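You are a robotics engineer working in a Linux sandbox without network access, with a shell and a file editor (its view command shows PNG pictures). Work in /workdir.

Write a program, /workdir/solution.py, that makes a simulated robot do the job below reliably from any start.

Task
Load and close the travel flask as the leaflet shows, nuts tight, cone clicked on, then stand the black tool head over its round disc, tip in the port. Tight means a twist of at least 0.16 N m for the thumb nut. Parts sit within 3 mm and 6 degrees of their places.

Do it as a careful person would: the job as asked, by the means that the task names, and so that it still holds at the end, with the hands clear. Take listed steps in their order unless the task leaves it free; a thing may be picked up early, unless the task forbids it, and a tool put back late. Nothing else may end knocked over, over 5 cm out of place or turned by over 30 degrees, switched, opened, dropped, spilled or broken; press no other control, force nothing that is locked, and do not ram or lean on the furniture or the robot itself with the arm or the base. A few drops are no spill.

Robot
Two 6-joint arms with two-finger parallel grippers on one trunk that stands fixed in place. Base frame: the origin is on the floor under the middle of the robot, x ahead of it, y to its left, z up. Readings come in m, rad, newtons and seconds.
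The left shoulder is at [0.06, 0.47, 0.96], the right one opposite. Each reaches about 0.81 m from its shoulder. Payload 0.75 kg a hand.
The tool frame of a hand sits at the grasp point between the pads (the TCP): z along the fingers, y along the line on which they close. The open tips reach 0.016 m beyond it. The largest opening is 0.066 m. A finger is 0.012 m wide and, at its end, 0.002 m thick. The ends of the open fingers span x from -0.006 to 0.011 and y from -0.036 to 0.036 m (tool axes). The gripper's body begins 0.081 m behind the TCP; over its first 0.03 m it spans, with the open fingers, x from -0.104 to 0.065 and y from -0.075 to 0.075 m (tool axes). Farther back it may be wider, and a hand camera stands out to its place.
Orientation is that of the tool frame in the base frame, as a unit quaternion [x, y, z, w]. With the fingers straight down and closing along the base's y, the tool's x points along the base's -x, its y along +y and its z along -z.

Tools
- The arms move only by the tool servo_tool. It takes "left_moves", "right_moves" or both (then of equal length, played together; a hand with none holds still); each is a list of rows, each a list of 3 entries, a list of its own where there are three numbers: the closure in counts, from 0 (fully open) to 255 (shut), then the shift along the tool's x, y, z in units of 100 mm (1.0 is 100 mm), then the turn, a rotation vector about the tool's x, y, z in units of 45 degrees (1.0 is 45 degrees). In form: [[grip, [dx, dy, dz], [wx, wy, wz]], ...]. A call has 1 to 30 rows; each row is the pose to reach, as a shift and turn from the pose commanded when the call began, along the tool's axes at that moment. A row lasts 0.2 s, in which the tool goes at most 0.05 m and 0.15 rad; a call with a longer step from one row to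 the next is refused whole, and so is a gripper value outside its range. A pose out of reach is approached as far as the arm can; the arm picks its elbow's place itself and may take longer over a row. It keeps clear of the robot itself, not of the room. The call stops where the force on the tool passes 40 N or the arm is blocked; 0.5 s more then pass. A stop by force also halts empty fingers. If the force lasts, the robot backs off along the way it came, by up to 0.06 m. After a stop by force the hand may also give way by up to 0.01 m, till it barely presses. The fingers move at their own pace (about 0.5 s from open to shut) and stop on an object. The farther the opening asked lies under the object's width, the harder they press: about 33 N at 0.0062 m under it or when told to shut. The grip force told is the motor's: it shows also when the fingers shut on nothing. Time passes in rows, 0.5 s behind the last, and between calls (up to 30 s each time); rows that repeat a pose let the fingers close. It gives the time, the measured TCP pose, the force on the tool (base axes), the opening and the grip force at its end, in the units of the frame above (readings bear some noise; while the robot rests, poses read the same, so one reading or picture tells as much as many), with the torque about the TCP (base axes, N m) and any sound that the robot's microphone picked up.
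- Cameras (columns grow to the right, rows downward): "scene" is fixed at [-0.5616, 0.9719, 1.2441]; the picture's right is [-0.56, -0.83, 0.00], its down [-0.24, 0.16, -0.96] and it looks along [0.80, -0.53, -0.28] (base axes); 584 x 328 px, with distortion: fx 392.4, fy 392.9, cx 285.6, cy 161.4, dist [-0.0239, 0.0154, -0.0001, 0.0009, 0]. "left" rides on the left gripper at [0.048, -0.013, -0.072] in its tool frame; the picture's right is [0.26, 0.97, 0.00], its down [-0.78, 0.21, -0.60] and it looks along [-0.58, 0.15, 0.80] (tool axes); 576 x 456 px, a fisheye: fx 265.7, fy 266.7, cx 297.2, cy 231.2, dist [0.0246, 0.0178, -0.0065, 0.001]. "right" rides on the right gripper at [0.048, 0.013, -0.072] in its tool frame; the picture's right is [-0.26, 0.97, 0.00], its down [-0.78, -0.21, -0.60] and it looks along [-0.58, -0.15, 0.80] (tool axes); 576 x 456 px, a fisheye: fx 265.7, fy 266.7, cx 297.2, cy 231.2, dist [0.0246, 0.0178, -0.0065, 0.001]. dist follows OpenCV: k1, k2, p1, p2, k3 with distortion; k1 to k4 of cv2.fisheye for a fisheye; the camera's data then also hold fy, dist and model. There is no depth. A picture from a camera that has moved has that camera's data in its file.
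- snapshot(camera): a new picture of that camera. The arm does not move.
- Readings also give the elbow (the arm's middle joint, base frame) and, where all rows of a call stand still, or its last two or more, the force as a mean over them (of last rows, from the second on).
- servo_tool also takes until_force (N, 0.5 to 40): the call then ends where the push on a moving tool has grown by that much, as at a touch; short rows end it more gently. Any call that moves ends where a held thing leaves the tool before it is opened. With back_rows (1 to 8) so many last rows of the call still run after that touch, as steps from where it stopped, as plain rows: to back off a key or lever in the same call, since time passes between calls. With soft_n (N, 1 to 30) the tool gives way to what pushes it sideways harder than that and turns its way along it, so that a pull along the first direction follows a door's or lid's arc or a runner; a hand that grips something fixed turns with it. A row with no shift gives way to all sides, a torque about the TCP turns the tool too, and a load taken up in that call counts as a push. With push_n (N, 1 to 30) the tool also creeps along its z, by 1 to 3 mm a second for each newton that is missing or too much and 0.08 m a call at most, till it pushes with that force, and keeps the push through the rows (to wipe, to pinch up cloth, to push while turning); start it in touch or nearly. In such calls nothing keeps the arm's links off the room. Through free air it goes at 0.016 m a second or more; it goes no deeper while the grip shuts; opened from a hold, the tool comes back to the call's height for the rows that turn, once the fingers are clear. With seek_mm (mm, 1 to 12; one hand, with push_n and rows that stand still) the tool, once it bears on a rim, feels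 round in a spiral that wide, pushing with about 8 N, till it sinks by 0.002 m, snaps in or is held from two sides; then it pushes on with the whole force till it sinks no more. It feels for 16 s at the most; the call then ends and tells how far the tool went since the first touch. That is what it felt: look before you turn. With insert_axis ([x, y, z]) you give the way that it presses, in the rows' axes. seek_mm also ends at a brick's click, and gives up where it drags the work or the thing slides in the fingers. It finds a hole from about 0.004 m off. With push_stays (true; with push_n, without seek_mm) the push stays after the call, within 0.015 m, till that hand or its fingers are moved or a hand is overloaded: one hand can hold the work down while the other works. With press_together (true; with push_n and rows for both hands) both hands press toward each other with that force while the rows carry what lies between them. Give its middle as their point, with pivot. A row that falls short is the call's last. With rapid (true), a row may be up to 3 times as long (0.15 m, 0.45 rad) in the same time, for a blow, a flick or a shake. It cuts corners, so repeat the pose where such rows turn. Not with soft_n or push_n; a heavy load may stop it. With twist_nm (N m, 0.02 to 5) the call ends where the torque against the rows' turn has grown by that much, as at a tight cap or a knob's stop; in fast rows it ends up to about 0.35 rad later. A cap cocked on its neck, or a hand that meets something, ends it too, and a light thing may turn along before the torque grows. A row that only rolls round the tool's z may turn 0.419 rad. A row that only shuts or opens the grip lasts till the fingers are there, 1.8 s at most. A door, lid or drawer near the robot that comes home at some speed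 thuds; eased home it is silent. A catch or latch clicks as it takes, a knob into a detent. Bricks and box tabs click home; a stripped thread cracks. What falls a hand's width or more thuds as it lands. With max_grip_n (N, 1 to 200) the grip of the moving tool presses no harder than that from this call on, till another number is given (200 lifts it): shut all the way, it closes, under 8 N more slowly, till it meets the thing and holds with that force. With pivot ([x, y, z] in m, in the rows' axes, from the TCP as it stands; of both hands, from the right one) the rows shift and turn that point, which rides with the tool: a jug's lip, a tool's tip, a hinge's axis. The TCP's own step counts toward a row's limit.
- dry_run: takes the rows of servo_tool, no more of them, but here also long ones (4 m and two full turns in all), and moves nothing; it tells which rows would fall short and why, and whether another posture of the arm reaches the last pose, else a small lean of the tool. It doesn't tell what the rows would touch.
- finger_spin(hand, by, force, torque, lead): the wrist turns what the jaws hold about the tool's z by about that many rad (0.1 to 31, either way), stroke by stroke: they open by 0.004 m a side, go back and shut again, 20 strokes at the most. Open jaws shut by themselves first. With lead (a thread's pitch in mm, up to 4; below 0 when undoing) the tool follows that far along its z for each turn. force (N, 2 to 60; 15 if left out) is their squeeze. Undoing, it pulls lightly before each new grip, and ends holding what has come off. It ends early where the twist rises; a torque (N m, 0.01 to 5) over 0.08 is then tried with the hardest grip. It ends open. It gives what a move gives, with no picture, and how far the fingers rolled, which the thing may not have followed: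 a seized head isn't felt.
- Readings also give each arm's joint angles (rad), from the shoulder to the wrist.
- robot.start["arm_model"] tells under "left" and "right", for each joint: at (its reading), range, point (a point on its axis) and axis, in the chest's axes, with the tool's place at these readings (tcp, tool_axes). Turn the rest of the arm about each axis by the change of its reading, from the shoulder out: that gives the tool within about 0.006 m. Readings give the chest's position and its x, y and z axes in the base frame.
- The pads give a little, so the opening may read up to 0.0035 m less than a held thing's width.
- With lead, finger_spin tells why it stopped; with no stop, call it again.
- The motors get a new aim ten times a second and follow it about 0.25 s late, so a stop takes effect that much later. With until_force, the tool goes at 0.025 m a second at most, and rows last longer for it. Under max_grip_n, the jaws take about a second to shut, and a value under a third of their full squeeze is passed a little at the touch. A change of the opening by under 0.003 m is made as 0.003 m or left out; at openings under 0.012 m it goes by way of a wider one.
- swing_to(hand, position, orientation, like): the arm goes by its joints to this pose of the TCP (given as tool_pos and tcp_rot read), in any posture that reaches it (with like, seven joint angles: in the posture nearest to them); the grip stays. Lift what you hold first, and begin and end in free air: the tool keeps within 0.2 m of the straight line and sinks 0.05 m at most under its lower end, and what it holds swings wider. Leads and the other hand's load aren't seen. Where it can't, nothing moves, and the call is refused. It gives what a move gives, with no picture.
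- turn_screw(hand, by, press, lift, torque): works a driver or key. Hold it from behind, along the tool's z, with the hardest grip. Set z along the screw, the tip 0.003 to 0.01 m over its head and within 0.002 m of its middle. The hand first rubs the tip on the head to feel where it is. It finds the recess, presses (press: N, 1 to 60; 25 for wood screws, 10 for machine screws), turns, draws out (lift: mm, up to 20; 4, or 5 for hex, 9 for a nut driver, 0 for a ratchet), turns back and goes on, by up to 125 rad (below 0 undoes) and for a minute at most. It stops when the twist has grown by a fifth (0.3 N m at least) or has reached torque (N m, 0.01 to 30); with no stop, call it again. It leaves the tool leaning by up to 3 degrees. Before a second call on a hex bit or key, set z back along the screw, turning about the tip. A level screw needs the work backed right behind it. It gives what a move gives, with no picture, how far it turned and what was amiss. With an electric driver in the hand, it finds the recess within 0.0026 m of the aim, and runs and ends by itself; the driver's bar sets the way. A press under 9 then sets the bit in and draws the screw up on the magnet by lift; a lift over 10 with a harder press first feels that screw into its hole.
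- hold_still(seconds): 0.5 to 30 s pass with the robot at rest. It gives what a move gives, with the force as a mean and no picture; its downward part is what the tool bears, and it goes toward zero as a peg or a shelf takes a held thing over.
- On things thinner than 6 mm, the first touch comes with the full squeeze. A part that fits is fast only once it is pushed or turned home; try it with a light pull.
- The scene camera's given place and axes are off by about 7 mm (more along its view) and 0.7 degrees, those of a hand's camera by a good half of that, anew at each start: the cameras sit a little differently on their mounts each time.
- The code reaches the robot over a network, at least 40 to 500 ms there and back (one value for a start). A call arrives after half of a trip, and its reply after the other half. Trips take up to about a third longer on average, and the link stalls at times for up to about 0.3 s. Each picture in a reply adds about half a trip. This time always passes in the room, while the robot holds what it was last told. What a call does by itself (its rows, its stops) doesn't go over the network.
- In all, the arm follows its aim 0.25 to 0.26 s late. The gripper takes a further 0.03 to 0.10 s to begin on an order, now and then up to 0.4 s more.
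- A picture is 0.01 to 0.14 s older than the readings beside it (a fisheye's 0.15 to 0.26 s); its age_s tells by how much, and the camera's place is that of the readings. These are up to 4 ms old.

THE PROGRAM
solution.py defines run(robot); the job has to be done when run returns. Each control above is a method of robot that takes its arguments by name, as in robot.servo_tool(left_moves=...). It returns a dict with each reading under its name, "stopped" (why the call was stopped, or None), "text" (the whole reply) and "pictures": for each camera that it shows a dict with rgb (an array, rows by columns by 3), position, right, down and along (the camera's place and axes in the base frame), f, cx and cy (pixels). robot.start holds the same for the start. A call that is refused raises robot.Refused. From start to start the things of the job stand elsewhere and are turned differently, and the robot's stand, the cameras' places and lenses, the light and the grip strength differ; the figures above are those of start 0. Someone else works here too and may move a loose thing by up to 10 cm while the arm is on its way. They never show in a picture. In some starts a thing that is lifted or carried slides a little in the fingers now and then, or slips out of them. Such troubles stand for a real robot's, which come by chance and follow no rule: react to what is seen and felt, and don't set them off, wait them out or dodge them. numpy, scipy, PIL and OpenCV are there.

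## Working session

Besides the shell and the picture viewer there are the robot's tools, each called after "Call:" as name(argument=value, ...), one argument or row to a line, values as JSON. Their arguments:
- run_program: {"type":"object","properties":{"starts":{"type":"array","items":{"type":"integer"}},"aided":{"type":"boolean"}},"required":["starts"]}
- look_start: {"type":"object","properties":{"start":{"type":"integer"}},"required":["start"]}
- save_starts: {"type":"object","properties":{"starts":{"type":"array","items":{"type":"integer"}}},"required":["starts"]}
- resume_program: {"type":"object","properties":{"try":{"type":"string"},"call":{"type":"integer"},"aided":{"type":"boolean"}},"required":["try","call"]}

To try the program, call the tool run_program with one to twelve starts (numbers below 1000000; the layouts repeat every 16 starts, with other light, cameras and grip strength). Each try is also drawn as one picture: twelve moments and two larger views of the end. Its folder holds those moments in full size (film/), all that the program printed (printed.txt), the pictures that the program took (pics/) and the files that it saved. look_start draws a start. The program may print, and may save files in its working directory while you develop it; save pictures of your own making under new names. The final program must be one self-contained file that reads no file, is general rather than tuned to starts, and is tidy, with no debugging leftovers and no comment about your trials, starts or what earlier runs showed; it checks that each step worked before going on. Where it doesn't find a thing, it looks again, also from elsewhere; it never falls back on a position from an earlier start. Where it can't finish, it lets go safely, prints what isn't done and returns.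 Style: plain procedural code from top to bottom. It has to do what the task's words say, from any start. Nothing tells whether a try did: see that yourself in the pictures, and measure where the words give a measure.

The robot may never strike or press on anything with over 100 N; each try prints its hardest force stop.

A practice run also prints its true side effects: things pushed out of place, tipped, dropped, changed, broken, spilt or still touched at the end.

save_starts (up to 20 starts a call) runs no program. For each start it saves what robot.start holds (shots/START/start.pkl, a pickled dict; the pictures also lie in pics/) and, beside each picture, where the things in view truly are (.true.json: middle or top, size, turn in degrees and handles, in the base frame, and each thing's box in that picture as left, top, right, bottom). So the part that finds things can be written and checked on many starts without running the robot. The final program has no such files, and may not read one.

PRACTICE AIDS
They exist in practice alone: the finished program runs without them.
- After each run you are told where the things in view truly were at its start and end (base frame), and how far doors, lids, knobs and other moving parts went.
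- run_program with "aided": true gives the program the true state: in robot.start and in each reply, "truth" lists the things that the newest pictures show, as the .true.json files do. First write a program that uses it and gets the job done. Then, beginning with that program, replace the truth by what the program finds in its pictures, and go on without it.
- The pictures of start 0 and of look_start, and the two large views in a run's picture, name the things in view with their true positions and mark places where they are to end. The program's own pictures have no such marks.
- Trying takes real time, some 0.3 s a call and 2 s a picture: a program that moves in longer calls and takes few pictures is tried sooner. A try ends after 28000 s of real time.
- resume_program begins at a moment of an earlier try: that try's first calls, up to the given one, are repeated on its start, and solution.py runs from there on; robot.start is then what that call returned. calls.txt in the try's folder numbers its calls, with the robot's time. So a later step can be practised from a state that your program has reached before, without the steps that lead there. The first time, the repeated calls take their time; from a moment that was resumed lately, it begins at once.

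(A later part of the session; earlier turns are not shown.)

Call:
run_program(
  starts=[201,202,203,204,205,206,207,208,209,210,211,212],
)

```text
start 201: the program ran to its end; ended at 1228 s after 538 calls; force stops 0; side effects: none; picture: runs/034_start201/film.png
truly, at the start (base frame, m): orange mini puck middle [0.401, -0.186, 0.83], turned 35.0 degrees; purple mini puck middle [0.493, -0.16, 0.83], turned -90.0 degrees; teal mini puck middle [0.325, -0.169, 0.83], turned -178.0 degrees; small ring lid middle [0.415, 0.405, 0.814], turned -90.0 degrees; small round disc middle [0.46, -0.005, 0.818], turned -90.0 degrees; tool head middle [0.605, -0.004, 0.825], turned 147.0 degrees; thumb nut middle [0.443, -0.088, 0.815], turned -157.0 degrees; thumb nut middle [0.376, -0.052, 0.815], turned -19.0 degrees; port cone middle [0.314, 0.025, 0.821], turned 150.0 degrees; x-ray lamp middle [0.564, -0.3, 0.885], turned -90.0 degrees; travel flask middle [0.415, 0.18, 0.864], turned -90.0 degrees; left shutter lamp middle [0.602, -0.223, 0.885], turned -90.0 degrees; right shutter lamp middle [0.549, -0.376, 0.885], turned -90.0 degrees; flask board middle [0.415, 0.155, 0.808], turned -90.0 degrees; left mirror knob middle [0.69, -0.238, 1.039], turned to 0.0 degrees (shut -150.0, open 150.0); yellow cable tag middle [0.381, -0.548, 0.825], turned to 0.0 degrees (shut -70.0, open 70.0)
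truly, at the end (base frame, m): small ring lid middle [0.415, 0.18, 0.902], turned -91.0 degrees; small round disc middle [0.415, 0.181, 0.912], turned 45.0 degrees; tool head middle [0.416, 0.185, 0.985], turned -94.0 degrees; thumb nut middle [0.415, 0.263, 0.915], turned -157.0 degrees; thumb nut middle [0.415, 0.097, 0.915], turned -8.0 degrees; port cone middle [0.415, 0.181, 0.924], turned 165.0 degrees; cream cable tag middle [0.368, -0.554, 0.834], turned to -0.0 degrees (shut -70.0, open 70.0); right shutter lamp middle [0.549, -0.376, 0.885], turned -90.0 degrees; small spot lamp middle [0.598, -0.516, 0.943], turned -90.0 degrees; yellow cable tag middle [0.381, -0.548, 0.825], turned to 0.0 degrees (shut -70.0, open 70.0); x-ray lamp middle [0.564, -0.3, 0.885], turned -90.0 degrees; right mirror knob middle [0.695, -0.454, 1.033], turned to 40.0 degrees (shut -150.0, open 150.0); flask leaflet middle [0.431, 0.774, 0.933], turned -89.0 degrees; travel flask middle [0.415, 0.18, 0.864], turned -90.0 degrees; left shutter lamp middle [0.602, -0.223, 0.885], turned -90.0 degrees
truly, parts that move: left mirror knob turns from -150 (shut) to 150 (open) degrees: 0 at the start, 0 to 0 on the way, 0 at the end; yellow cable tag turns from -70 (shut) to 70 (open) degrees: 0 at the start, 0 to 0 on the way, 0 at the end; cream cable tag turns from -70 (shut) to 70 (open) degrees: -0 at the start, -0 to -0 on the way, -0 at the end; right mirror knob turns from -150 (shut) to 150 (open) degrees: 40 at the start, 40 to 40 on the way, 40 at the end; x-ray off button slides from 0 (shut) to 3 (open) mm: -0 at the start, -0 to -0 on the way, -0 at the end; scan button slides from 0 (shut) to 3 (open) mm: -0 at the start, -0 to -0 on the way, -0 at the end; right shutter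 button slides from 0 (shut) to 3 (open) mm: -0 at the start, -0 to -0 on the way, -0 at the end; left shutter button slides from 0 (shut) to 3 (open) mm: -0 at the start, -0 to -0 on the way, -0 at the end

start 202: the program ran to its end; ended at 1775 s after 765 calls; force stops 0; side effects: none; picture: runs/034_start202/film.png
truly, at the start (base frame, m): orange mini puck middle [0.515, -0.26, 0.83], turned -90.0 degrees; purple mini puck middle [0.634, -0.291, 0.828], turned 77.0 degrees; teal mini puck middle [0.412, -0.279, 0.83], turned -28.0 degrees; small ring lid middle [0.515, 0.305, 0.814], turned -90.0 degrees; small round disc middle [0.564, -0.141, 0.818], turned -2.0 degrees; tool head middle [0.705, -0.104, 0.825], turned 147.0 degrees; thumb nut middle [0.472, -0.18, 0.815], turned 29.0 degrees; thumb nut middle [0.395, -0.206, 0.809], turned -24.0 degrees; port cone middle [0.447, -0.075, 0.821], turned -90.0 degrees; travel flask middle [0.515, 0.08, 0.864], turned -90.0 degrees; flask board middle [0.515, 0.055, 0.808], turned -90.0 degrees; x-ray lamp middle [0.663, -0.4, 0.885], turned -90.0 degrees; left shutter lamp middle [0.702, -0.323, 0.885], turned -90.0 degrees; right shutter lamp middle [0.649, -0.476, 0.885], turned -90.0 degrees; left mirror knob middle [0.79, -0.338, 1.039], turned to 0.0 degrees (shut -150.0, open 150.0)
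truly, at the end (base frame, m): small ring lid middle [0.514, 0.079, 0.902], turned -91.0 degrees; small round disc middle [0.514, 0.078, 0.912], turned -34.0 degrees; tool head middle [0.515, 0.073, 0.985], turned 101.0 degrees; thumb nut middle [0.512, -0.005, 0.915], turned 105.0 degrees; thumb nut middle [0.516, 0.161, 0.915], turned 50.0 degrees; port cone middle [0.514, 0.078, 0.924], turned -61.0 degrees; flask leaflet middle [0.539, 0.646, 0.933], turned -91.0 degrees; right shutter lamp middle [0.649, -0.476, 0.885], turned -90.0 degrees; cream cable tag middle [0.468, -0.654, 0.834], turned to -0.0 degrees (shut -70.0, open 70.0); yellow cable tag middle [0.481, -0.648, 0.825], turned to 0.0 degrees (shut -70.0, open 70.0); x-ray lamp middle [0.663, -0.4, 0.885], turned -90.0 degrees; small spot lamp middle [0.698, -0.616, 0.943], turned -90.0 degrees
truly, parts that move: left mirror knob turns from -150 (shut) to 150 (open) degrees: 0 at the start, 0 to 0 on the way, 0 at the end; cream cable tag turns from -70 (shut) to 70 (open) degrees: -0 at the start, -0 to -0 on the way, -0 at the end; yellow cable tag turns from -70 (shut) to 70 (open) degrees: 0 at the start, 0 to 0 on the way, 0 at the end; x-ray off button slides from 0 (shut) to 3 (open) mm: -0 at the start, -0 to -0 on the way, -0 at the end; x-ray start button slides from 0 (shut) to 3 (open) mm: -0 at the start, -0 to -0 on the way, -0 at the end; left shutter button slides from 0 (shut) to 3 (open) mm: -0 at the start, -0 to -0 on the way, -0 at the end; scan button slides from 0 (shut) to 3 (open) mm: -0 at the start, -0 to -0 on the way, -0 at the end; right shutter button slides from 0 (shut) to 3 (open) mm: -0 at the start, -0 to -0 on the way, -0 at the end

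start 203: the program ran to its end; ended at 1287 s after 590 calls; force stops 0; side effects: none; picture: runs/034_start203/film.png
truly, at the start (base frame, m): orange mini puck middle [0.415, -0.16, 0.83], turned -90.0 degrees; purple mini puck middle [0.509, -0.14, 0.83], turned -163.0 degrees; teal mini puck middle [0.309, -0.176, 0.83], turned -117.0 degrees; small ring lid middle [0.415, 0.405, 0.814], turned -90.0 degrees; small round disc middle [0.46, -0.005, 0.818], turned -90.0 degrees; tool head middle [0.605, -0.004, 0.825], turned 147.0 degrees; thumb nut middle [0.445, -0.094, 0.815], turned -4.0 degrees; thumb nut middle [0.323, -0.09, 0.815], turned 5.0 degrees; port cone middle [0.319, 0.033, 0.821], turned -12.0 degrees; travel flask middle [0.415, 0.18, 0.864], turned -90.0 degrees; flask board middle [0.415, 0.155, 0.808], turned -90.0 degrees; x-ray lamp middle [0.564, -0.3, 0.885], turned -90.0 degrees; left shutter lamp middle [0.602, -0.223, 0.885], turned -90.0 degrees; right shutter lamp middle [0.549, -0.376, 0.885], turned -90.0 degrees; left mirror knob middle [0.69, -0.237, 1.039], turned to 0.0 degrees (shut -150.0, open 150.0)
truly, at the end (base frame, m): small ring lid middle [0.414, 0.18, 0.902], turned -90.0 degrees; small round disc middle [0.415, 0.181, 0.912], turned 60.0 degrees; tool head middle [0.415, 0.184, 0.985], turned -84.0 degrees; thumb nut middle [0.414, 0.097, 0.915], turned -4.0 degrees; port cone middle [0.415, 0.181, 0.924], turned 19.0 degrees; cream cable tag middle [0.368, -0.554, 0.834], turned to -0.0 degrees (shut -70.0, open 70.0); right shutter lamp middle [0.549, -0.376, 0.885], turned -90.0 degrees; small spot lamp middle [0.598, -0.515, 0.943], turned -90.0 degrees; yellow cable tag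 middle [0.381, -0.548, 0.825], turned to 0.0 degrees (shut -70.0, open 70.0); x-ray lamp middle [0.564, -0.3, 0.885], turned -90.0 degrees; right mirror knob middle [0.695, -0.453, 1.033], turned to 40.0 degrees (shut -150.0, open 150.0); flask leaflet middle [0.437, 0.772, 0.933], turned -86.0 degrees; travel flask middle [0.414, 0.18, 0.864], turned -91.0 degrees; left mirror knob middle [0.69, -0.237, 1.039], turned to 0.0 degrees (shut -150.0, open 150.0); left shutter lamp middle [0.602, -0.223, 0.885], turned -90.0 degrees
truly, parts that move: left mirror knob turns from -150 (shut) to 150 (open) degrees: 0 at the start, 0 to 0 on the way, 0 at the end; cream cable tag turns from -70 (shut) to 70 (open) degrees: -0 at the start, -0 to -0 on the way, -0 at the end; yellow cable tag turns from -70 (shut) to 70 (open) degrees: 0 at the start, 0 to 0 on the way, 0 at the end; x-ray off button slides from 0 (shut) to 3 (open) mm: -0 at the start, -0 to -0 on the way, -0 at the end; right mirror knob turns from -150 (shut) to 150 (open) degrees: 40 at the start, 40 to 40 on the way, 40 at the end; scan button slides from 0 (shut) to 3 (open) mm: -0 at the start, -0 to -0 on the way, -0 at the end; right shutter button slides from 0 (shut) to 3 (open) mm: -0 at the start, -0 to -0 on the way, -0 at the end; left shutter button slides from 0 (shut) to 3 (open) mm: -0 at the start, -0 to -0 on the way, -0 at the end

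start 204: the program ran to its end; ended at 1455 s after 623 calls; force stops 0; side effects: none; picture: runs/034_start204/film.png
truly, at the start (base frame, m): orange mini puck middle [0.415, -0.26, 0.83], turned -90.0 degrees; purple mini puck middle [0.493, -0.26, 0.83], turned -90.0 degrees; teal mini puck middle [0.337, -0.26, 0.83], turned -90.0 degrees; small ring lid middle [0.415, 0.305, 0.814], turned -90.0 degrees; small round disc middle [0.46, -0.105, 0.818], turned -90.0 degrees; tool head middle [0.605, -0.104, 0.825], turned 147.0 degrees; thumb nut middle [0.313, -0.137, 0.815], turned -38.0 degrees; thumb nut middle [0.488, -0.209, 0.815], turned 83.0 degrees; port cone middle [0.306, -0.067, 0.821], turned -154.0 degrees; travel flask middle [0.415, 0.08, 0.864], turned -90.0 degrees; flask board middle [0.415, 0.055, 0.808], turned -90.0 degrees; x-ray lamp middle [0.564, -0.4, 0.885], turned -90.0 degrees; left shutter lamp middle [0.602, -0.323, 0.885], turned -90.0 degrees; right shutter lamp middle [0.549, -0.476, 0.885], turned -90.0 degrees; left mirror knob middle [0.69, -0.337, 1.039], turned to 0.0 degrees (shut -150.0, open 150.0)
truly, at the end (base frame, m): small ring lid middle [0.414, 0.079, 0.902], turned -91.0 degrees; small round disc middle [0.414, 0.078, 0.912], turned 165.0 degrees; tool head middle [0.418, 0.077, 0.985], turned 164.0 degrees; thumb nut middle [0.413, -0.004, 0.915], turned 163.0 degrees; thumb nut middle [0.415, 0.162, 0.915], turned -8.0 degrees; port cone middle [0.414, 0.078, 0.924], turned 56.0 degrees; right shutter lamp middle [0.549, -0.476, 0.885], turned -90.0 degrees; x-ray lamp middle [0.564, -0.4, 0.885], turned -90.0 degrees; flask leaflet middle [0.398, 0.665, 0.933], turned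 -86.0 degrees; small spot lamp middle [0.598, -0.615, 0.943], turned -90.0 degrees; cream cable tag middle [0.368, -0.654, 0.834], turned to -0.0 degrees (shut -70.0, open 70.0); yellow cable tag middle [0.381, -0.648, 0.825], turned to 0.0 degrees (shut -70.0, open 70.0); right mirror knob middle [0.695, -0.553, 1.033], turned to 40.0 degrees (shut -150.0, open 150.0); left shutter lamp middle [0.602, -0.323, 0.885], turned -90.0 degrees; yellow sample pin middle [0.598, 0.357, 0.831], turned -90.0 degrees; green sample pin middle [0.62, 0.429, 0.831], turned -90.0 degrees
truly, parts that move: left mirror knob turns from -150 (shut) to 150 (open) degrees: 0 at the start, 0 to 0 on the way, 0 at the end; cream cable tag turns from -70 (shut) to 70 (open) degrees: -0 at the start, -0 to -0 on the way, -0 at the end; yellow cable tag turns from -70 (shut) to 70 (open) degrees: 0 at the start, 0 to 0 on the way, 0 at the end; right mirror knob turns from -150 (shut) to 150 (open) degrees: 40 at the start, 40 to 40 on the way, 40 at the end; x-ray off button slides from 0 (shut) to 3 (open) mm: -0 at the start, -0 to -0 on the way, -0 at the end; scan button slides from 0 (shut) to 3 (open) mm: -0 at the start, -0 to -0 on the way, -0 at the end; right shutter button slides from 0 (shut) to 3 (open) mm: -0 at the start, -0 to -0 on the way, -0 at the end; left shutter button slides from 0 (shut) to 3 (open) mm: -0 at the start, -0 to -0 on the way, -0 at the end

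start 205: the program ran to its end; ended at 1270 s after 604 calls; force stops 0; side effects: none; picture: runs/034_start205/film.png
truly, at the start (base frame, m): orange mini puck middle [0.415, -0.16, 0.83], turned -90.0 degrees; purple mini puck middle [0.51, -0.189, 0.83], turned -58.0 degrees; teal mini puck middle [0.322, -0.196, 0.83], turned 172.0 degrees; small ring lid middle [0.415, 0.405, 0.814], turned -90.0 degrees; small round disc middle [0.468, -0.03, 0.818], turned 12.0 degrees; tool head middle [0.605, -0.004, 0.825], turned 147.0 degrees; thumb nut middle [0.295, -0.083, 0.809], turned -108.0 degrees; thumb nut middle [0.355, -0.115, 0.815], turned -17.0 degrees; port cone middle [0.339, 0.013, 0.821], turned 92.0 degrees; travel flask middle [0.415, 0.18, 0.864], turned -90.0 degrees; flask board middle [0.415, 0.155, 0.808], turned -90.0 degrees; x-ray lamp middle [0.564, -0.3, 0.885], turned -90.0 degrees; left shutter lamp middle [0.602, -0.223, 0.885], turned -90.0 degrees; right shutter lamp middle [0.549, -0.376, 0.885], turned -90.0 degrees; left mirror knob middle [0.69, -0.237, 1.039], turned to 0.0 degrees (shut -150.0, open 150.0)
truly, at the end (base frame, m): small ring lid middle [0.412, 0.181, 0.902], turned -92.0 degrees; small round disc middle [0.411, 0.182, 0.912], turned 177.0 degrees; tool head middle [0.411, 0.186, 0.985], turned -95.0 degrees; thumb nut middle [0.414, 0.264, 0.915], turned 87.0 degrees; port cone middle [0.411, 0.182, 0.924], turned 106.0 degrees; right shutter lamp middle [0.549, -0.376, 0.885], turned -90.0 degrees; cream cable tag middle [0.368, -0.554, 0.834], turned to -0.0 degrees (shut -70.0, open 70.0); small spot lamp middle [0.598, -0.515, 0.943], turned -90.0 degrees; yellow cable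 tag middle [0.381, -0.548, 0.825], turned to 0.0 degrees (shut -70.0, open 70.0); x-ray lamp middle [0.564, -0.3, 0.885], turned -90.0 degrees; right mirror knob middle [0.695, -0.453, 1.033], turned to 40.0 degrees (shut -150.0, open 150.0); flask leaflet middle [0.424, 0.77, 0.933], turned -93.0 degrees; travel flask middle [0.412, 0.181, 0.864], turned -91.0 degrees; left shutter lamp middle [0.602, -0.223, 0.885], turned -90.0 degrees; red sample puck middle [0.61, 0.44, 0.812], turned -90.0 degrees
truly, parts that move: left mirror knob turns from -150 (shut) to 150 (open) degrees: 0 at the start, 0 to 0 on the way, 0 at the end; cream cable tag turns from -70 (shut) to 70 (open) degrees: -0 at the start, -0 to -0 on the way, -0 at the end; yellow cable tag turns from -70 (shut) to 70 (open) degrees: 0 at the start, 0 to 0 on the way, 0 at the end; right mirror knob turns from -150 (shut) to 150 (open) degrees: 40 at the start, 40 to 40 on the way, 40 at the end; scan button slides from 0 (shut) to 3 (open) mm: -0 at the start, -0 to -0 on the way, -0 at the end; right shutter button slides from 0 (shut) to 3 (open) mm: -0 at the start, -0 to -0 on the way, -0 at the end; left shutter button slides from 0 (shut) to 3 (open) mm: -0 at the start, -0 to -0 on the way, -0 at the end; voltage dial turns from 0 (shut) to 270 (open) degrees: 270 at the start, 270 to 270 on the way, 270 at the end

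start 206: the program ran to its end; ended at 1385 s after 649 calls; force stops 0; side effects: none; picture: runs/034_start206/film.png
truly, at the start (base frame, m): orange mini puck middle [0.465, -0.16, 0.83], turned -90.0 degrees; purple mini puck middle [0.55, -0.196, 0.83], turned -4.0 degrees; teal mini puck middle [0.376, -0.209, 0.828], turned 26.0 degrees; small ring lid middle [0.465, 0.405, 0.814], turned -90.0 degrees; small round disc middle [0.513, -0.048, 0.818], turned 7.0 degrees; tool head middle [0.655, -0.004, 0.825], turned 147.0 degrees; thumb nut middle [0.346, -0.034, 0.811], turned 60.0 degrees; thumb nut middle [0.417, -0.067, 0.815], turned 22.0 degrees; port cone middle [0.397, 0.025, 0.821], turned -90.0 degrees; travel flask middle [0.465, 0.18, 0.864], turned -90.0 degrees; flask board middle [0.465, 0.155, 0.808], turned -90.0 degrees; x-ray lamp middle [0.614, -0.3, 0.885], turned -90.0 degrees; left shutter lamp middle [0.652, -0.223, 0.885], turned -90.0 degrees; right shutter lamp middle [0.599, -0.376, 0.885], turned -90.0 degrees; left mirror knob middle [0.74, -0.237, 1.039], turned to 0.0 degrees (shut -150.0, open 150.0)
truly, at the end (base frame, m): small ring lid middle [0.46, 0.181, 0.902], turned -92.0 degrees; small round disc middle [0.459, 0.181, 0.912], turned 109.0 degrees; tool head middle [0.458, 0.177, 0.985], turned 74.0 degrees; thumb nut middle [0.458, 0.098, 0.915], turned -8.0 degrees; thumb nut middle [0.463, 0.264, 0.915], turned 25.0 degrees; port cone middle [0.459, 0.181, 0.924], turned -16.0 degrees; right shutter lamp middle [0.599, -0.376, 0.885], turned -90.0 degrees; small spot lamp middle [0.648, -0.515, 0.943], turned -90.0 degrees; x-ray lamp middle [0.614, -0.3, 0.885], turned -90.0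 degrees; flask leaflet middle [0.464, 0.758, 0.933], turned -85.0 degrees; right mirror knob middle [0.745, -0.453, 1.033], turned to 40.0 degrees (shut -150.0, open 150.0); travel flask middle [0.461, 0.181, 0.864], turned -92.0 degrees
truly, parts that move: left mirror knob turns from -150 (shut) to 150 (open) degrees: 0 at the start, 0 to 0 on the way, 0 at the end; cream cable tag turns from -70 (shut) to 70 (open) degrees: -0 at the start, -0 to -0 on the way, -0 at the end; yellow cable tag turns from -70 (shut) to 70 (open) degrees: 0 at the start, 0 to 0 on the way, 0 at the end; right mirror knob turns from -150 (shut) to 150 (open) degrees: 40 at the start, 40 to 40 on the way, 40 at the end; x-ray off button slides from 0 (shut) to 3 (open) mm: -0 at the start, -0 to -0 on the way, -0 at the end; scan button slides from 0 (shut) to 3 (open) mm: -0 at the start, -0 to -0 on the way, -0 at the end; right shutter button slides from 0 (shut) to 3 (open) mm: -0 at the start, -0 to -0 on the way, -0 at the end; voltage dial turns from 0 (shut) to 270 (open) degrees: 270 at the start, 270 to 270 on the way, 270 at the end

start 207: the program ran to its end; ended at 1516 s after 598 calls; force stops 0; side effects: none; picture: runs/034_start207/film.png
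truly, at the start (base frame, m): orange mini puck middle [0.465, -0.16, 0.83], turned -90.0 degrees; purple mini puck middle [0.549, -0.186, 0.83], turned -177.0 degrees; teal mini puck middle [0.371, -0.158, 0.83], turned -36.0 degrees; small ring lid middle [0.472, 0.426, 0.814], turned -87.0 degrees; small round disc middle [0.507, -0.051, 0.818], turned -5.0 degrees; tool head middle [0.655, -0.004, 0.825], turned 147.0 degrees; thumb nut middle [0.393, -0.045, 0.815], turned -90.0 degrees; thumb nut middle [0.417, -0.097, 0.815], turned -90.0 degrees; port cone middle [0.366, 0.023, 0.821], turned 160.0 degrees; travel flask middle [0.465, 0.18, 0.864], turned -90.0 degrees; flask board middle [0.465, 0.155, 0.808], turned -90.0 degrees; x-ray lamp middle [0.614, -0.3, 0.885], turned -90.0 degrees; left shutter lamp middle [0.652, -0.223, 0.885], turned -90.0 degrees; right shutter lamp middle [0.599, -0.376, 0.885], turned -90.0 degrees; left mirror knob middle [0.74, -0.237, 1.039], turned to 0.0 degrees (shut -150.0, open 150.0)
truly, at the end (base frame, m): small ring lid middle [0.46, 0.181, 0.902], turned -93.0 degrees; small round disc middle [0.459, 0.181, 0.912], turned 97.0 degrees; tool head middle [0.456, 0.178, 0.985], turned 60.0 degrees; thumb nut middle [0.464, 0.264, 0.915], turned 123.0 degrees; thumb nut middle [0.455, 0.098, 0.915], turned -145.0 degrees; port cone middle [0.459, 0.181, 0.924], turned -173.0 degrees; yellow cable tag middle [0.431, -0.548, 0.825], turned to 0.0 degrees (shut -70.0, open 70.0); right shutter lamp middle [0.599, -0.376, 0.885], turned -90.0 degrees; small spot lamp middle [0.648, -0.515, 0.943], turned -90.0 degrees; x-ray lamp middle [0.614, -0.3, 0.885], turned -90.0 degrees; flask leaflet middle [0.48,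 0.765, 0.933], turned -86.0 degrees; right mirror knob middle [0.745, -0.453, 1.033], turned to 40.0 degrees (shut -150.0, open 150.0); travel flask middle [0.459, 0.181, 0.864], turned -93.0 degrees
truly, parts that move: left mirror knob turns from -150 (shut) to 150 (open) degrees: 0 at the start, 0 to 0 on the way, 0 at the end; cream cable tag turns from -70 (shut) to 70 (open) degrees: -0 at the start, -0 to -0 on the way, -0 at the end; yellow cable tag turns from -70 (shut) to 70 (open) degrees: 0 at the start, 0 to 0 on the way, 0 at the end; right mirror knob turns from -150 (shut) to 150 (open) degrees: 40 at the start, 40 to 40 on the way, 40 at the end; scan button slides from 0 (shut) to 3 (open) mm: -0 at the start, -0 to -0 on the way, -0 at the end; right shutter button slides from 0 (shut) to 3 (open) mm: -0 at the start, -0 to -0 on the way, -0 at the end; voltage dial turns from 0 (shut) to 270 (open) degrees: 270 at the start, 270 to 270 on the way, 270 at the end; left shutter button slides from 0 (shut) to 3 (open) mm: -0 at the start, -0 to -0 on the way, -0 at the end

start 208: the program ran to its end; ended at 1371 s after 566 calls; force stops 0; side effects: none; picture: runs/034_start208/film.png
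truly, at the start (base frame, m): orange mini puck middle [0.44, -0.128, 0.83], turned -180.0 degrees; purple mini puck middle [0.51, -0.209, 0.828], turned 44.0 degrees; teal mini puck middle [0.337, -0.16, 0.83], turned -90.0 degrees; small ring lid middle [0.415, 0.405, 0.814], turned -90.0 degrees; small round disc middle [0.46, -0.005, 0.818], turned -90.0 degrees; tool head middle [0.605, -0.004, 0.825], turned 147.0 degrees; thumb nut middle [0.292, -0.094, 0.812], turned 88.0 degrees; thumb nut middle [0.498, -0.115, 0.815], turned -50.0 degrees; port cone middle [0.347, 0.025, 0.821], turned -90.0 degrees; travel flask middle [0.415, 0.18, 0.864], turned -90.0 degrees; flask board middle [0.415, 0.155, 0.808], turned -90.0 degrees; left shutter lamp middle [0.602, -0.223, 0.885], turned -90.0 degrees; x-ray lamp middle [0.564, -0.3, 0.885], turned -90.0 degrees; right shutter lamp middle [0.549, -0.376, 0.885], turned -90.0 degrees; left mirror knob middle [0.69, -0.237, 1.039], turned to 0.0 degrees (shut -150.0, open 150.0)
truly, at the end (base frame, m): small ring lid middle [0.412, 0.181, 0.902], turned -90.0 degrees; small round disc middle [0.411, 0.182, 0.912], turned 46.0 degrees; tool head middle [0.412, 0.178, 0.985], turned 111.0 degrees; thumb nut middle [0.413, 0.098, 0.915], turned -122.0 degrees; thumb nut middle [0.412, 0.264, 0.915], turned 34.0 degrees; port cone middle [0.411, 0.182, 0.924], turned -29.0 degrees; right shutter lamp middle [0.549, -0.376, 0.885], turned -90.0 degrees; small spot lamp middle [0.598, -0.515, 0.943], turned -90.0 degrees; yellow cable tag middle [0.381, -0.548, 0.825], turned to 0.0 degrees (shut -70.0, open 70.0); x-ray lamp middle [0.564, -0.3, 0.885], turned -90.0 degrees; right mirror knob middle [0.695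, -0.453, 1.033], turned to 40.0 degrees (shut -150.0, open 150.0); flask leaflet middle [0.434, 0.759, 0.933], turned -91.0 degrees; travel flask middle [0.412, 0.181, 0.864], turned -90.0 degrees; left mirror knob middle [0.69, -0.237, 1.039], turned to 0.0 degrees (shut -150.0, open 150.0); red sample puck middle [0.61, 0.44, 0.812], turned -90.0 degrees; left shutter lamp middle [0.602, -0.223, 0.885], turned -90.0 degrees
truly, parts that move: left mirror knob turns from -150 (shut) to 150 (open) degrees: 0 at the start, 0 to 0 on the way, 0 at the end; cream cable tag turns from -70 (shut) to 70 (open) degrees: -0 at the start, -0 to -0 on the way, -0 at the end; yellow cable tag turns from -70 (shut) to 70 (open) degrees: 0 at the start, 0 to 0 on the way, 0 at the end; right mirror knob turns from -150 (shut) to 150 (open) degrees: 40 at the start, 40 to 40 on the way, 40 at the end; scan button slides from 0 (shut) to 3 (open) mm: -0 at the start, -0 to -0 on the way, -0 at the end; right shutter button slides from 0 (shut) to 3 (open) mm: -0 at the start, -0 to -0 on the way, -0 at the end; left shutter button slides from 0 (shut) to 3 (open) mm: -0 at the start, -0 to -0 on the way, -0 at the end; x-ray start button slides from 0 (shut) to 3 (open) mm: -0 at the start, -0 to -0 on the way, -0 at the end

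start 209: the program ran to its end; ended at 1539 s after 643 calls; force stops 0; side effects: none; picture: runs/034_start209/film.png
truly, at the start (base frame, m): orange mini puck middle [0.411, -0.291, 0.83], turned 126.0 degrees; purple mini puck middle [0.299, -0.312, 0.827], turned -100.0 degrees; teal mini puck middle [0.298, -0.202, 0.829], turned 102.0 degrees; small ring lid middle [0.415, 0.305, 0.814], turned -90.0 degrees; small round disc middle [0.46, -0.105, 0.818], turned -90.0 degrees; tool head middle [0.605, -0.104, 0.825], turned 147.0 degrees; thumb nut middle [0.31, -0.133, 0.815], turned 150.0 degrees; thumb nut middle [0.4, -0.214, 0.815], turned 115.0 degrees; port cone middle [0.347, -0.075, 0.821], turned -90.0 degrees; travel flask middle [0.415, 0.08, 0.864], turned -90.0 degrees; flask board middle [0.415, 0.055, 0.808], turned -90.0 degrees; x-ray lamp middle [0.563, -0.4, 0.885], turned -90.0 degrees; left shutter lamp middle [0.602, -0.323, 0.885], turned -90.0 degrees; right shutter lamp middle [0.549, -0.476, 0.885], turned -90.0 degrees; left mirror knob middle [0.69, -0.338, 1.039], turned to 0.0 degrees (shut -150.0, open 150.0)
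truly, at the end (base frame, m): orange mini puck middle [0.452, 0.079, 0.866], turned -55.0 degrees; small ring lid middle [0.416, 0.08, 0.902], turned -90.0 degrees; small round disc middle [0.415, 0.079, 0.912], turned 164.0 degrees; tool head middle [0.414, 0.076, 0.985], turned 60.0 degrees; thumb nut middle [0.415, -0.004, 0.915], turned 180.0 degrees; thumb nut middle [0.416, 0.162, 0.915], turned 10.0 degrees; port cone middle [0.415, 0.079, 0.924], turned -30.0 degrees; right shutter lamp middle [0.549, -0.476, 0.885], turned -90.0 degrees; x-ray lamp middle [0.563, -0.4, 0.885], turned -90.0 degrees; flask leaflet middle [0.425, 0.662, 0.933], turned -91.0 degrees; small spot lamp middle [0.598, -0.616, 0.943], turned -90.0 degrees; cream cable tag middle [0.368, -0.654, 0.834], turned to -0.0 degrees (shut -70.0, open 70.0); yellow cable tag middle [0.381, -0.648, 0.825], turned to 0.0 degrees (shut -70.0, open 70.0); right mirror knob middle [0.695, -0.554, 1.033], turned to 40.0 degrees (shut -150.0, open 150.0); left shutter lamp middle [0.602, -0.323, 0.885], turned -90.0 degrees; yellow sample pin middle [0.598, 0.357, 0.831], turned -90.0 degrees
truly, parts that move: left mirror knob turns from -150 (shut) to 150 (open) degrees: 0 at the start, 0 to 0 on the way, 0 at the end; cream cable tag turns from -70 (shut) to 70 (open) degrees: -0 at the start, -0 to -0 on the way, -0 at the end; yellow cable tag turns from -70 (shut) to 70 (open) degrees: 0 at the start, 0 to 0 on the way, 0 at the end; x-ray off button slides from 0 (shut) to 3 (open) mm: -0 at the start, -0 to -0 on the way, -0 at the end; right mirror knob turns from -150 (shut) to 150 (open) degrees: 40 at the start, 40 to 40 on the way, 40 at the end; scan button slides from 0 (shut) to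 3 (open) mm: -0 at the start, -0 to -0 on the way, -0 at the end; right shutter button slides from 0 (shut) to 3 (open) mm: -0 at the start, -0 to -0 on the way, -0 at the end; voltage dial turns from 0 (shut) to 270 (open) degrees: 270 at the start, 270 to 270 on the way, 270 at the end

start 210: the program ran to its end; ended at 1937 s after 832 calls; force stops 0; side effects: none; picture: runs/034_start210/film.png
truly, at the start (base frame, m): orange mini puck middle [0.515, -0.26, 0.83], turned -90.0 degrees; purple mini puck middle [0.582, -0.218, 0.83], turned 81.0 degrees; teal mini puck middle [0.406, -0.282, 0.83], turned 167.0 degrees; small ring lid middle [0.515, 0.305, 0.814], turned -90.0 degrees; small round disc middle [0.56, -0.105, 0.818], turned -90.0 degrees; tool head middle [0.705, -0.104, 0.825], turned 147.0 degrees; thumb nut middle [0.413, -0.157, 0.815], turned -52.0 degrees; thumb nut middle [0.467, -0.197, 0.815], turned -90.0 degrees; port cone middle [0.447, -0.075, 0.821], turned -90.0 degrees; flask leaflet middle [0.532, 0.643, 0.933], turned -94.0 degrees; x-ray lamp middle [0.664, -0.4, 0.885], turned -90.0 degrees; right shutter lamp middle [0.649, -0.476, 0.885], turned -90.0 degrees; left shutter lamp middle [0.702, -0.323, 0.885], turned -90.0 degrees; left mirror knob middle [0.79, -0.337, 1.039], turned to 0.0 degrees (shut -150.0, open 150.0); cream cable tag middle [0.468, -0.654, 0.834], turned to -0.0 degrees (shut -70.0, open 70.0); yellow cable tag middle [0.481, -0.648, 0.825], turned to 0.0 degrees (shut -70.0, open 70.0)
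truly, at the end (base frame, m): teal mini puck middle [0.495, 0.046, 0.866], turned 120.0 degrees; small ring lid middle [0.513, 0.077, 0.902], turned -90.0 degrees; small round disc middle [0.513, 0.076, 0.912], turned -137.0 degrees; tool head middle [0.517, 0.076, 0.985], turned 176.0 degrees; thumb nut middle [0.512, -0.006, 0.915], turned -11.0 degrees; thumb nut middle [0.515, 0.16, 0.915], turned -45.0 degrees; port cone middle [0.513, 0.076, 0.924], turned -60.0 degrees; flask leaflet middle [0.532, 0.643, 0.933], turned -94.0 degrees; right shutter lamp middle [0.649, -0.476, 0.885], turned -90.0 degrees; cream cable tag middle [0.468, -0.654, 0.834], turned to -0.0 degrees (shut -70.0, open 70.0); yellow cable tag middle [0.481, -0.648, 0.825], turned to 0.0 degrees (shut -70.0, open 70.0); x-ray lamp middle [0.664, -0.4, 0.885], turned -90.0 degrees; small spot lamp middle [0.698, -0.615, 0.943], turned -90.0 degrees
truly, parts that move: left mirror knob turns from -150 (shut) to 150 (open) degrees: 0 at the start, 0 to 0 on the way, 0 at the end; cream cable tag turns from -70 (shut) to 70 (open) degrees: -0 at the start, -0 to -0 on the way, -0 at the end; yellow cable tag turns from -70 (shut) to 70 (open) degrees: 0 at the start, 0 to 0 on the way, 0 at the end; x-ray off button slides from 0 (shut) to 3 (open) mm: -0 at the start, -0 to -0 on the way, -0 at the end; x-ray start button slides from 0 (shut) to 3 (open) mm: -0 at the start, -0 to -0 on the way, -0 at the end; scan button slides from 0 (shut) to 3 (open) mm: -0 at the start, -0 to -0 on the way, -0 at the end; right shutter button slides from 0 (shut) to 3 (open) mm: -0 at the start, -0 to -0 on the way, -0 at the end; voltage dial turns from 0 (shut) to 270 (open) degrees: 270 at the start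, 270 to 270 on the way, 270 at the end

start 211: the program ran to its end; ended at 1434 s after 648 calls; force stops 0; side effects: none; picture: runs/034_start211/film.png
truly, at the start (base frame, m): orange mini puck middle [0.415, -0.16, 0.83], turned -90.0 degrees; purple mini puck middle [0.537, -0.18, 0.828], turned -33.0 degrees; teal mini puck middle [0.337, -0.16, 0.83], turned -90.0 degrees; small ring lid middle [0.415, 0.405, 0.814], turned -90.0 degrees; small round disc middle [0.46, -0.005, 0.818], turned -90.0 degrees; tool head middle [0.605, -0.004, 0.825], turned 147.0 degrees; thumb nut middle [0.295, -0.057, 0.81], turned -112.0 degrees; thumb nut middle [0.412, -0.105, 0.815], turned 0.0 degrees; port cone middle [0.313, 0.034, 0.821], turned -95.0 degrees; travel flask middle [0.415, 0.18, 0.864], turned -90.0 degrees; flask board middle [0.415, 0.155, 0.808], turned -90.0 degrees; x-ray lamp middle [0.564, -0.3, 0.885], turned -90.0 degrees; left shutter lamp middle [0.602, -0.223, 0.885], turned -90.0 degrees; right shutter lamp middle [0.549, -0.376, 0.885], turned -90.0 degrees; left mirror knob middle [0.69, -0.237, 1.039], turned to 0.0 degrees (shut -150.0, open 150.0)
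truly, at the end (base frame, m): small ring lid middle [0.413, 0.181, 0.902], turned -91.0 degrees; small round disc middle [0.414, 0.182, 0.912], turned 58.0 degrees; tool head middle [0.414, 0.186, 0.985], turned -81.0 degrees; thumb nut middle [0.411, 0.097, 0.915], turned -91.0 degrees; thumb nut middle [0.415, 0.263, 0.915], turned 21.0 degrees; port cone middle [0.414, 0.182, 0.924], turned -52.0 degrees; cream cable tag middle [0.368, -0.554, 0.834], turned to -0.0 degrees (shut -70.0, open 70.0); right shutter lamp middle [0.549, -0.376, 0.885], turned -90.0 degrees; small spot lamp middle [0.598, -0.515, 0.943], turned -90.0 degrees; yellow cable tag middle [0.381, -0.548, 0.825], turned to 0.0 degrees (shut -70.0, open 70.0); x-ray lamp middle [0.564, -0.3, 0.885], turned -90.0 degrees; right mirror knob middle [0.695, -0.453, 1.033], turned to 40.0 degrees (shut -150.0, open 150.0); flask leaflet middle [0.392, 0.744, 0.933], turned -90.0 degrees; travel flask middle [0.413, 0.18, 0.864], turned -91.0 degrees; red sample puck middle [0.61, 0.44, 0.812], turned -90.0 degrees; left shutter lamp middle [0.602, -0.223, 0.885], turned -90.0 degrees
truly, parts that move: left mirror knob turns from -150 (shut) to 150 (open) degrees: 0 at the start, 0 to 0 on the way, 0 at the end; cream cable tag turns from -70 (shut) to 70 (open) degrees: -0 at the start, -0 to -0 on the way, -0 at the end; yellow cable tag turns from -70 (shut) to 70 (open) degrees: 0 at the start, 0 to 0 on the way, 0 at the end; right mirror knob turns from -150 (shut) to 150 (open) degrees: 40 at the start, 40 to 40 on the way, 40 at the end; scan button slides from 0 (shut) to 3 (open) mm: -0 at the start, -0 to -0 on the way, -0 at the end; right shutter button slides from 0 (shut) to 3 (open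) mm: -0 at the start, -0 to -0 on the way, -0 at the end; left shutter button slides from 0 (shut) to 3 (open) mm: -0 at the start, -0 to -0 on the way, -0 at the end; x-ray start button slides from 0 (shut) to 3 (open) mm: -0 at the start, -0 to -0 on the way, -0 at the end

start 212: the program ran to its end; ended at 2154 s after 805 calls; force stops 0; side effects: none; picture: runs/034_start212/film.png
truly, at the start (base frame, m): orange mini puck middle [0.465, -0.21, 0.83], turned -90.0 degrees; purple mini puck middle [0.536, -0.221, 0.83], turned -77.0 degrees; teal mini puck middle [0.377, -0.265, 0.827], turned 93.0 degrees; small ring lid middle [0.465, 0.355, 0.814], turned -90.0 degrees; small round disc middle [0.51, -0.055, 0.818], turned -90.0 degrees; tool head middle [0.655, -0.054, 0.825], turned 147.0 degrees; thumb nut middle [0.357, -0.201, 0.815], turned 156.0 degrees; thumb nut middle [0.538, -0.147, 0.815], turned -142.0 degrees; port cone middle [0.377, -0.016, 0.821], turned 17.0 degrees; travel flask middle [0.465, 0.13, 0.864], turned -90.0 degrees; flask board middle [0.465, 0.105, 0.808], turned -90.0 degrees; x-ray lamp middle [0.614, -0.35, 0.885], turned -90.0 degrees; left shutter lamp middle [0.652, -0.273, 0.885], turned -90.0 degrees; right shutter lamp middle [0.599, -0.426, 0.885], turned -90.0 degrees; left mirror knob middle [0.74, -0.287, 1.039], turned to 0.0 degrees (shut -150.0, open 150.0); cream cable tag middle [0.418, -0.604, 0.834], turned to -0.0 degrees (shut -70.0, open 70.0)
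truly, at the end (base frame, m): small ring lid middle [0.464, 0.131, 0.902], turned -91.0 degrees; small round disc middle [0.464, 0.131, 0.912], turned -73.0 degrees; tool head middle [0.462, 0.128, 0.985], turned 55.0 degrees; thumb nut middle [0.462, 0.047, 0.915], turned -87.0 degrees; thumb nut middle [0.465, 0.213, 0.915], turned -41.0 degrees; port cone middle [0.464, 0.131, 0.924], turned 93.0 degrees; cream cable tag middle [0.418, -0.604, 0.834], turned to -0.0 degrees (shut -70.0, open 70.0); right shutter lamp middle [0.599, -0.426, 0.885], turned -90.0 degrees; yellow cable tag middle [0.431, -0.598, 0.825], turned to 0.0 degrees (shut -70.0, open 70.0); flask leaflet middle [0.489, 0.694, 0.933], turned -90.0 degrees; x-ray lamp middle [0.614, -0.35, 0.885], turned -90.0 degrees; small spot lamp middle [0.648, -0.565, 0.943], turned -90.0 degrees; right mirror knob middle [0.745, -0.503, 1.033], turned to 40.0 degrees (shut -150.0, open 150.0); left shutter lamp middle [0.652, -0.273, 0.885], turned -90.0 degrees
truly, parts that move: left mirror knob turns from -150 (shut) to 150 (open) degrees: 0 at the start, 0 to 0 on the way, 0 at the end; cream cable tag turns from -70 (shut) to 70 (open) degrees: -0 at the start, -0 to -0 on the way, -0 at the end; yellow cable tag turns from -70 (shut) to 70 (open) degrees: 0 at the start, 0 to 0 on the way, 0 at the end; x-ray off button slides from 0 (shut) to 3 (open) mm: -0 at the start, -0 to -0 on the way, -0 at the end; x-ray start button slides from 0 (shut) to 3 (open) mm: -0 at the start, -0 to -0 on the way, -0 at the end; right mirror knob turns from -150 (shut) to 150 (open) degrees: 40 at the start, 40 to 40 on the way, 40 at the end; scan button slides from 0 (shut) to 3 (open) mm: -0 at the start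, -0 to -0 on the way, -0 at the end; right shutter button slides from 0 (shut) to 3 (open) mm: -0 at the start, -0 to -0 on the way, -0 at the end
```

```bash
cd /workdir; for d in runs/034_*; do echo "## $d: printed=[$(cat $d/printed.txt | head -3)]"; ls $d | tr '\n' ' '; echo; done | head -30; head -c 1500 runs/034_start201/calls.txt
```

```text
## runs/034_start201: printed=[]
calls.txt film film.png pics printed.txt solution.py 
## runs/034_start202: printed=[]
calls.txt film film.png pics printed.txt solution.py 
## runs/034_start203: printed=[]
calls.txt film film.png pics printed.txt solution.py 
## runs/034_start204: printed=[]
calls.txt film film.png pics printed.txt solution.py 
## runs/034_start205: printed=[]
calls.txt film film.png pics printed.txt solution.py 
## runs/034_start206: printed=[]
calls.txt film film.png pics printed.txt solution.py 
## runs/034_start207: printed=[]
calls.txt film film.png pics printed.txt solution.py 
## runs/034_start208: printed=[]
calls.txt film film.png pics printed.txt solution.py 
## runs/034_start209: printed=[]
calls.txt film film.png pics printed.txt solution.py 
## runs/034_start210: printed=[]
calls.txt film film.png pics printed.txt solution.py 
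## runs/034_start211: printed=[]
calls.txt film film.png pics printed.txt solution.py 
## runs/034_start212: printed=[]
calls.txt film film.png pics printed.txt solution.py 
1 1.8 s swing_to
2 6.0 s servo_tool
3 6.8 s swing_to
4 11.7 s servo_tool
5 13.2 s servo_tool
6 14.4 s hold_still
7 14.6 s snapshot
8 16.6 s servo_tool
9 17.7 s hold_still
10 17.9 s snapshot
11 21.1 s servo_tool
12 22.3 s hold_still
13 22.5 s snapshot
14 27.7 s servo_tool
15 33.4 s servo_tool
16 34.9 s servo_tool
17 36.1 s hold_still
18 36.3 s snapshot
19 38.7 s servo_tool
20 39.9 s hold_still
21 40.1 s snapshot
22 46.9 s servo_tool
23 48.8 s servo_tool
24 50.0 s hold_still
25 50.2 s snapshot
26 54.7 s servo_tool
27 55.8 s hold_still
28 56.0 s snapshot
29 60.1 s servo_tool
30 61.2 s hold_still
31 61.4 s snapshot
32 64.5 s servo_tool
33 65.7 s hold_still
34 65.9 s snapshot
35 68.9 s servo_tool
36 70.1 s hold_still
37 70.4 s snapshot
38 93.5 s servo_tool
39 100.2 s servo_tool
40 101.5 s servo_tool
41 108.2 s servo_tool
42 113.1 s servo_tool
43 114.3 s hold_still
44 114.5 s snapshot
45 117.2 s servo_tool
46 118.4 s hold_still
47 118.5 s snapshot
48 120.6 s servo_tool
49 122.3 s servo_tool
50 124.0 s servo_tool
51 125.7 s servo_tool
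52 128.2 s servo_tool
53 129.3 s hold_still
54 129.5 s snapshot
55 136.6 s servo_tool
56 143.4 s servo_tool
57 144.7 s servo_tool
58 145.9 s hold_still
59 146.1 s snapshot
60 149.3 s servo_tool
61 150.5 s hold_still
62 150.7 s snapshot
63 152.6 s servo_tool
64 153.7 s hold_still
65 153.9 s snapshot
66 155.8 s servo_tool
67 157.0 s hold_still
68 157.2 s snapshot
69 159.9 s servo_tool
70 162.3 s servo_tool
71 164.2 s servo_tool
72 166.5 s servo_tool
73 1
```

View /workdir/runs/034_start212/film.png

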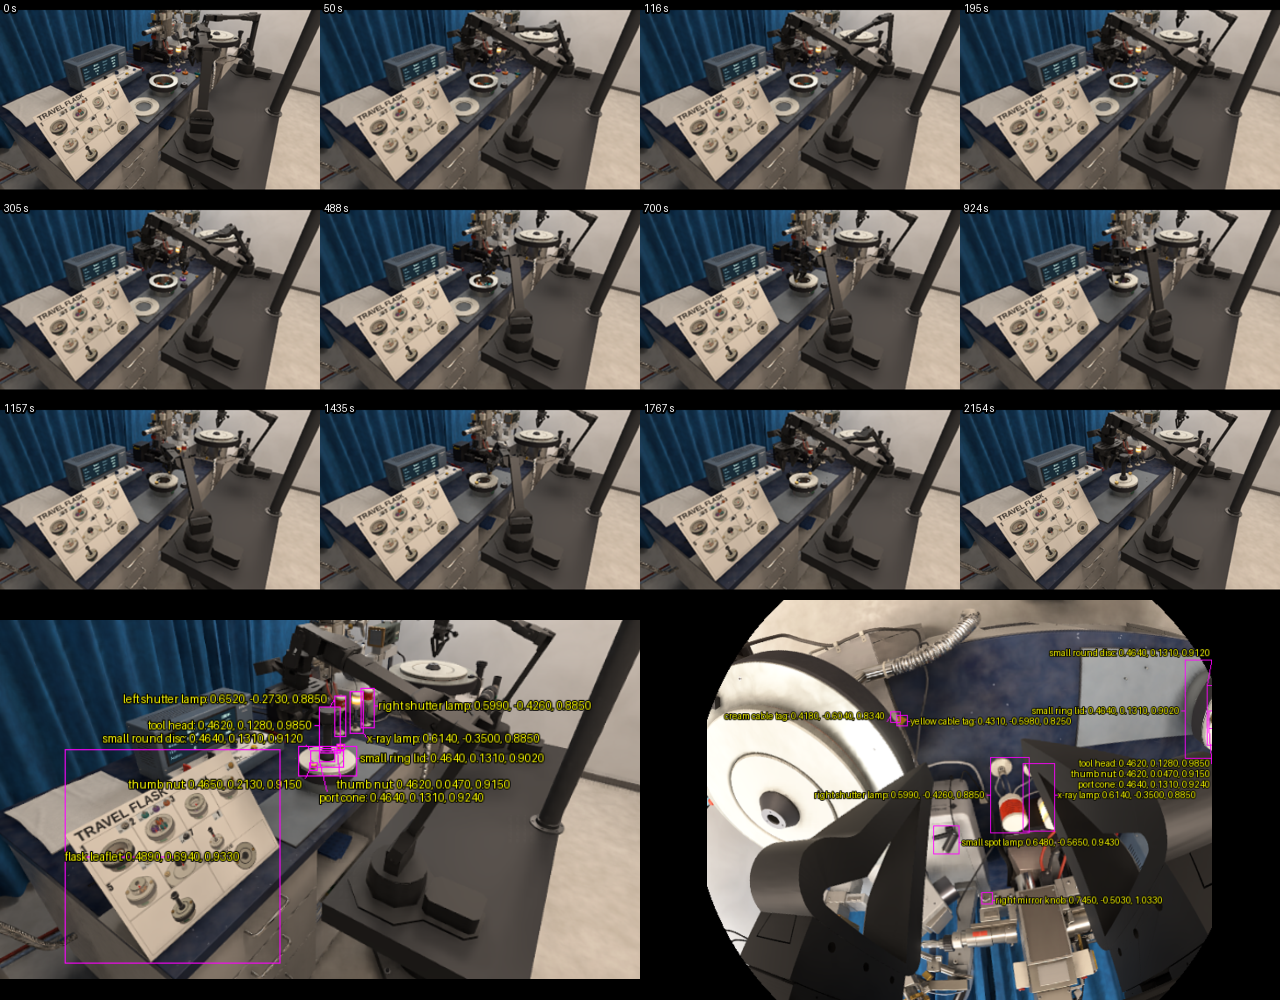

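```bash
cd /workdir && for d in runs/034_*; do echo "## $d $(ls $d/pics | grep -c png) pics"; grep -vE '^[0-9]+ [0-9.]+ s [a-z_]+$' $d/calls.txt | cut -c1-140 | head -20; done; ls runs/034_start201/pics | head -8; ls runs/034_start201/film
```

```text
## runs/034_start201 113 pics
## runs/034_start202 132 pics
## runs/034_start203 126 pics
## runs/034_start204 116 pics
## runs/034_start205 129 pics
## runs/034_start206 137 pics
## runs/034_start207 123 pics
## runs/034_start208 118 pics
## runs/034_start209 117 pics
## runs/034_start210 142 pics
## runs/034_start211 137 pics
## runs/034_start212 151 pics
000_left.json
000_left.png
000_right.json
000_right.png
000_scene.json
000_scene.png
009_left.json
009_left.png
00_0s.png
01_39s.png
02_100s.png
03_128s.png
04_188s.png
05_269s.png
06_385s.png
07_544s.png
08_759s.png
09_895s.png
10_1055s.png
11_1228s.png
```

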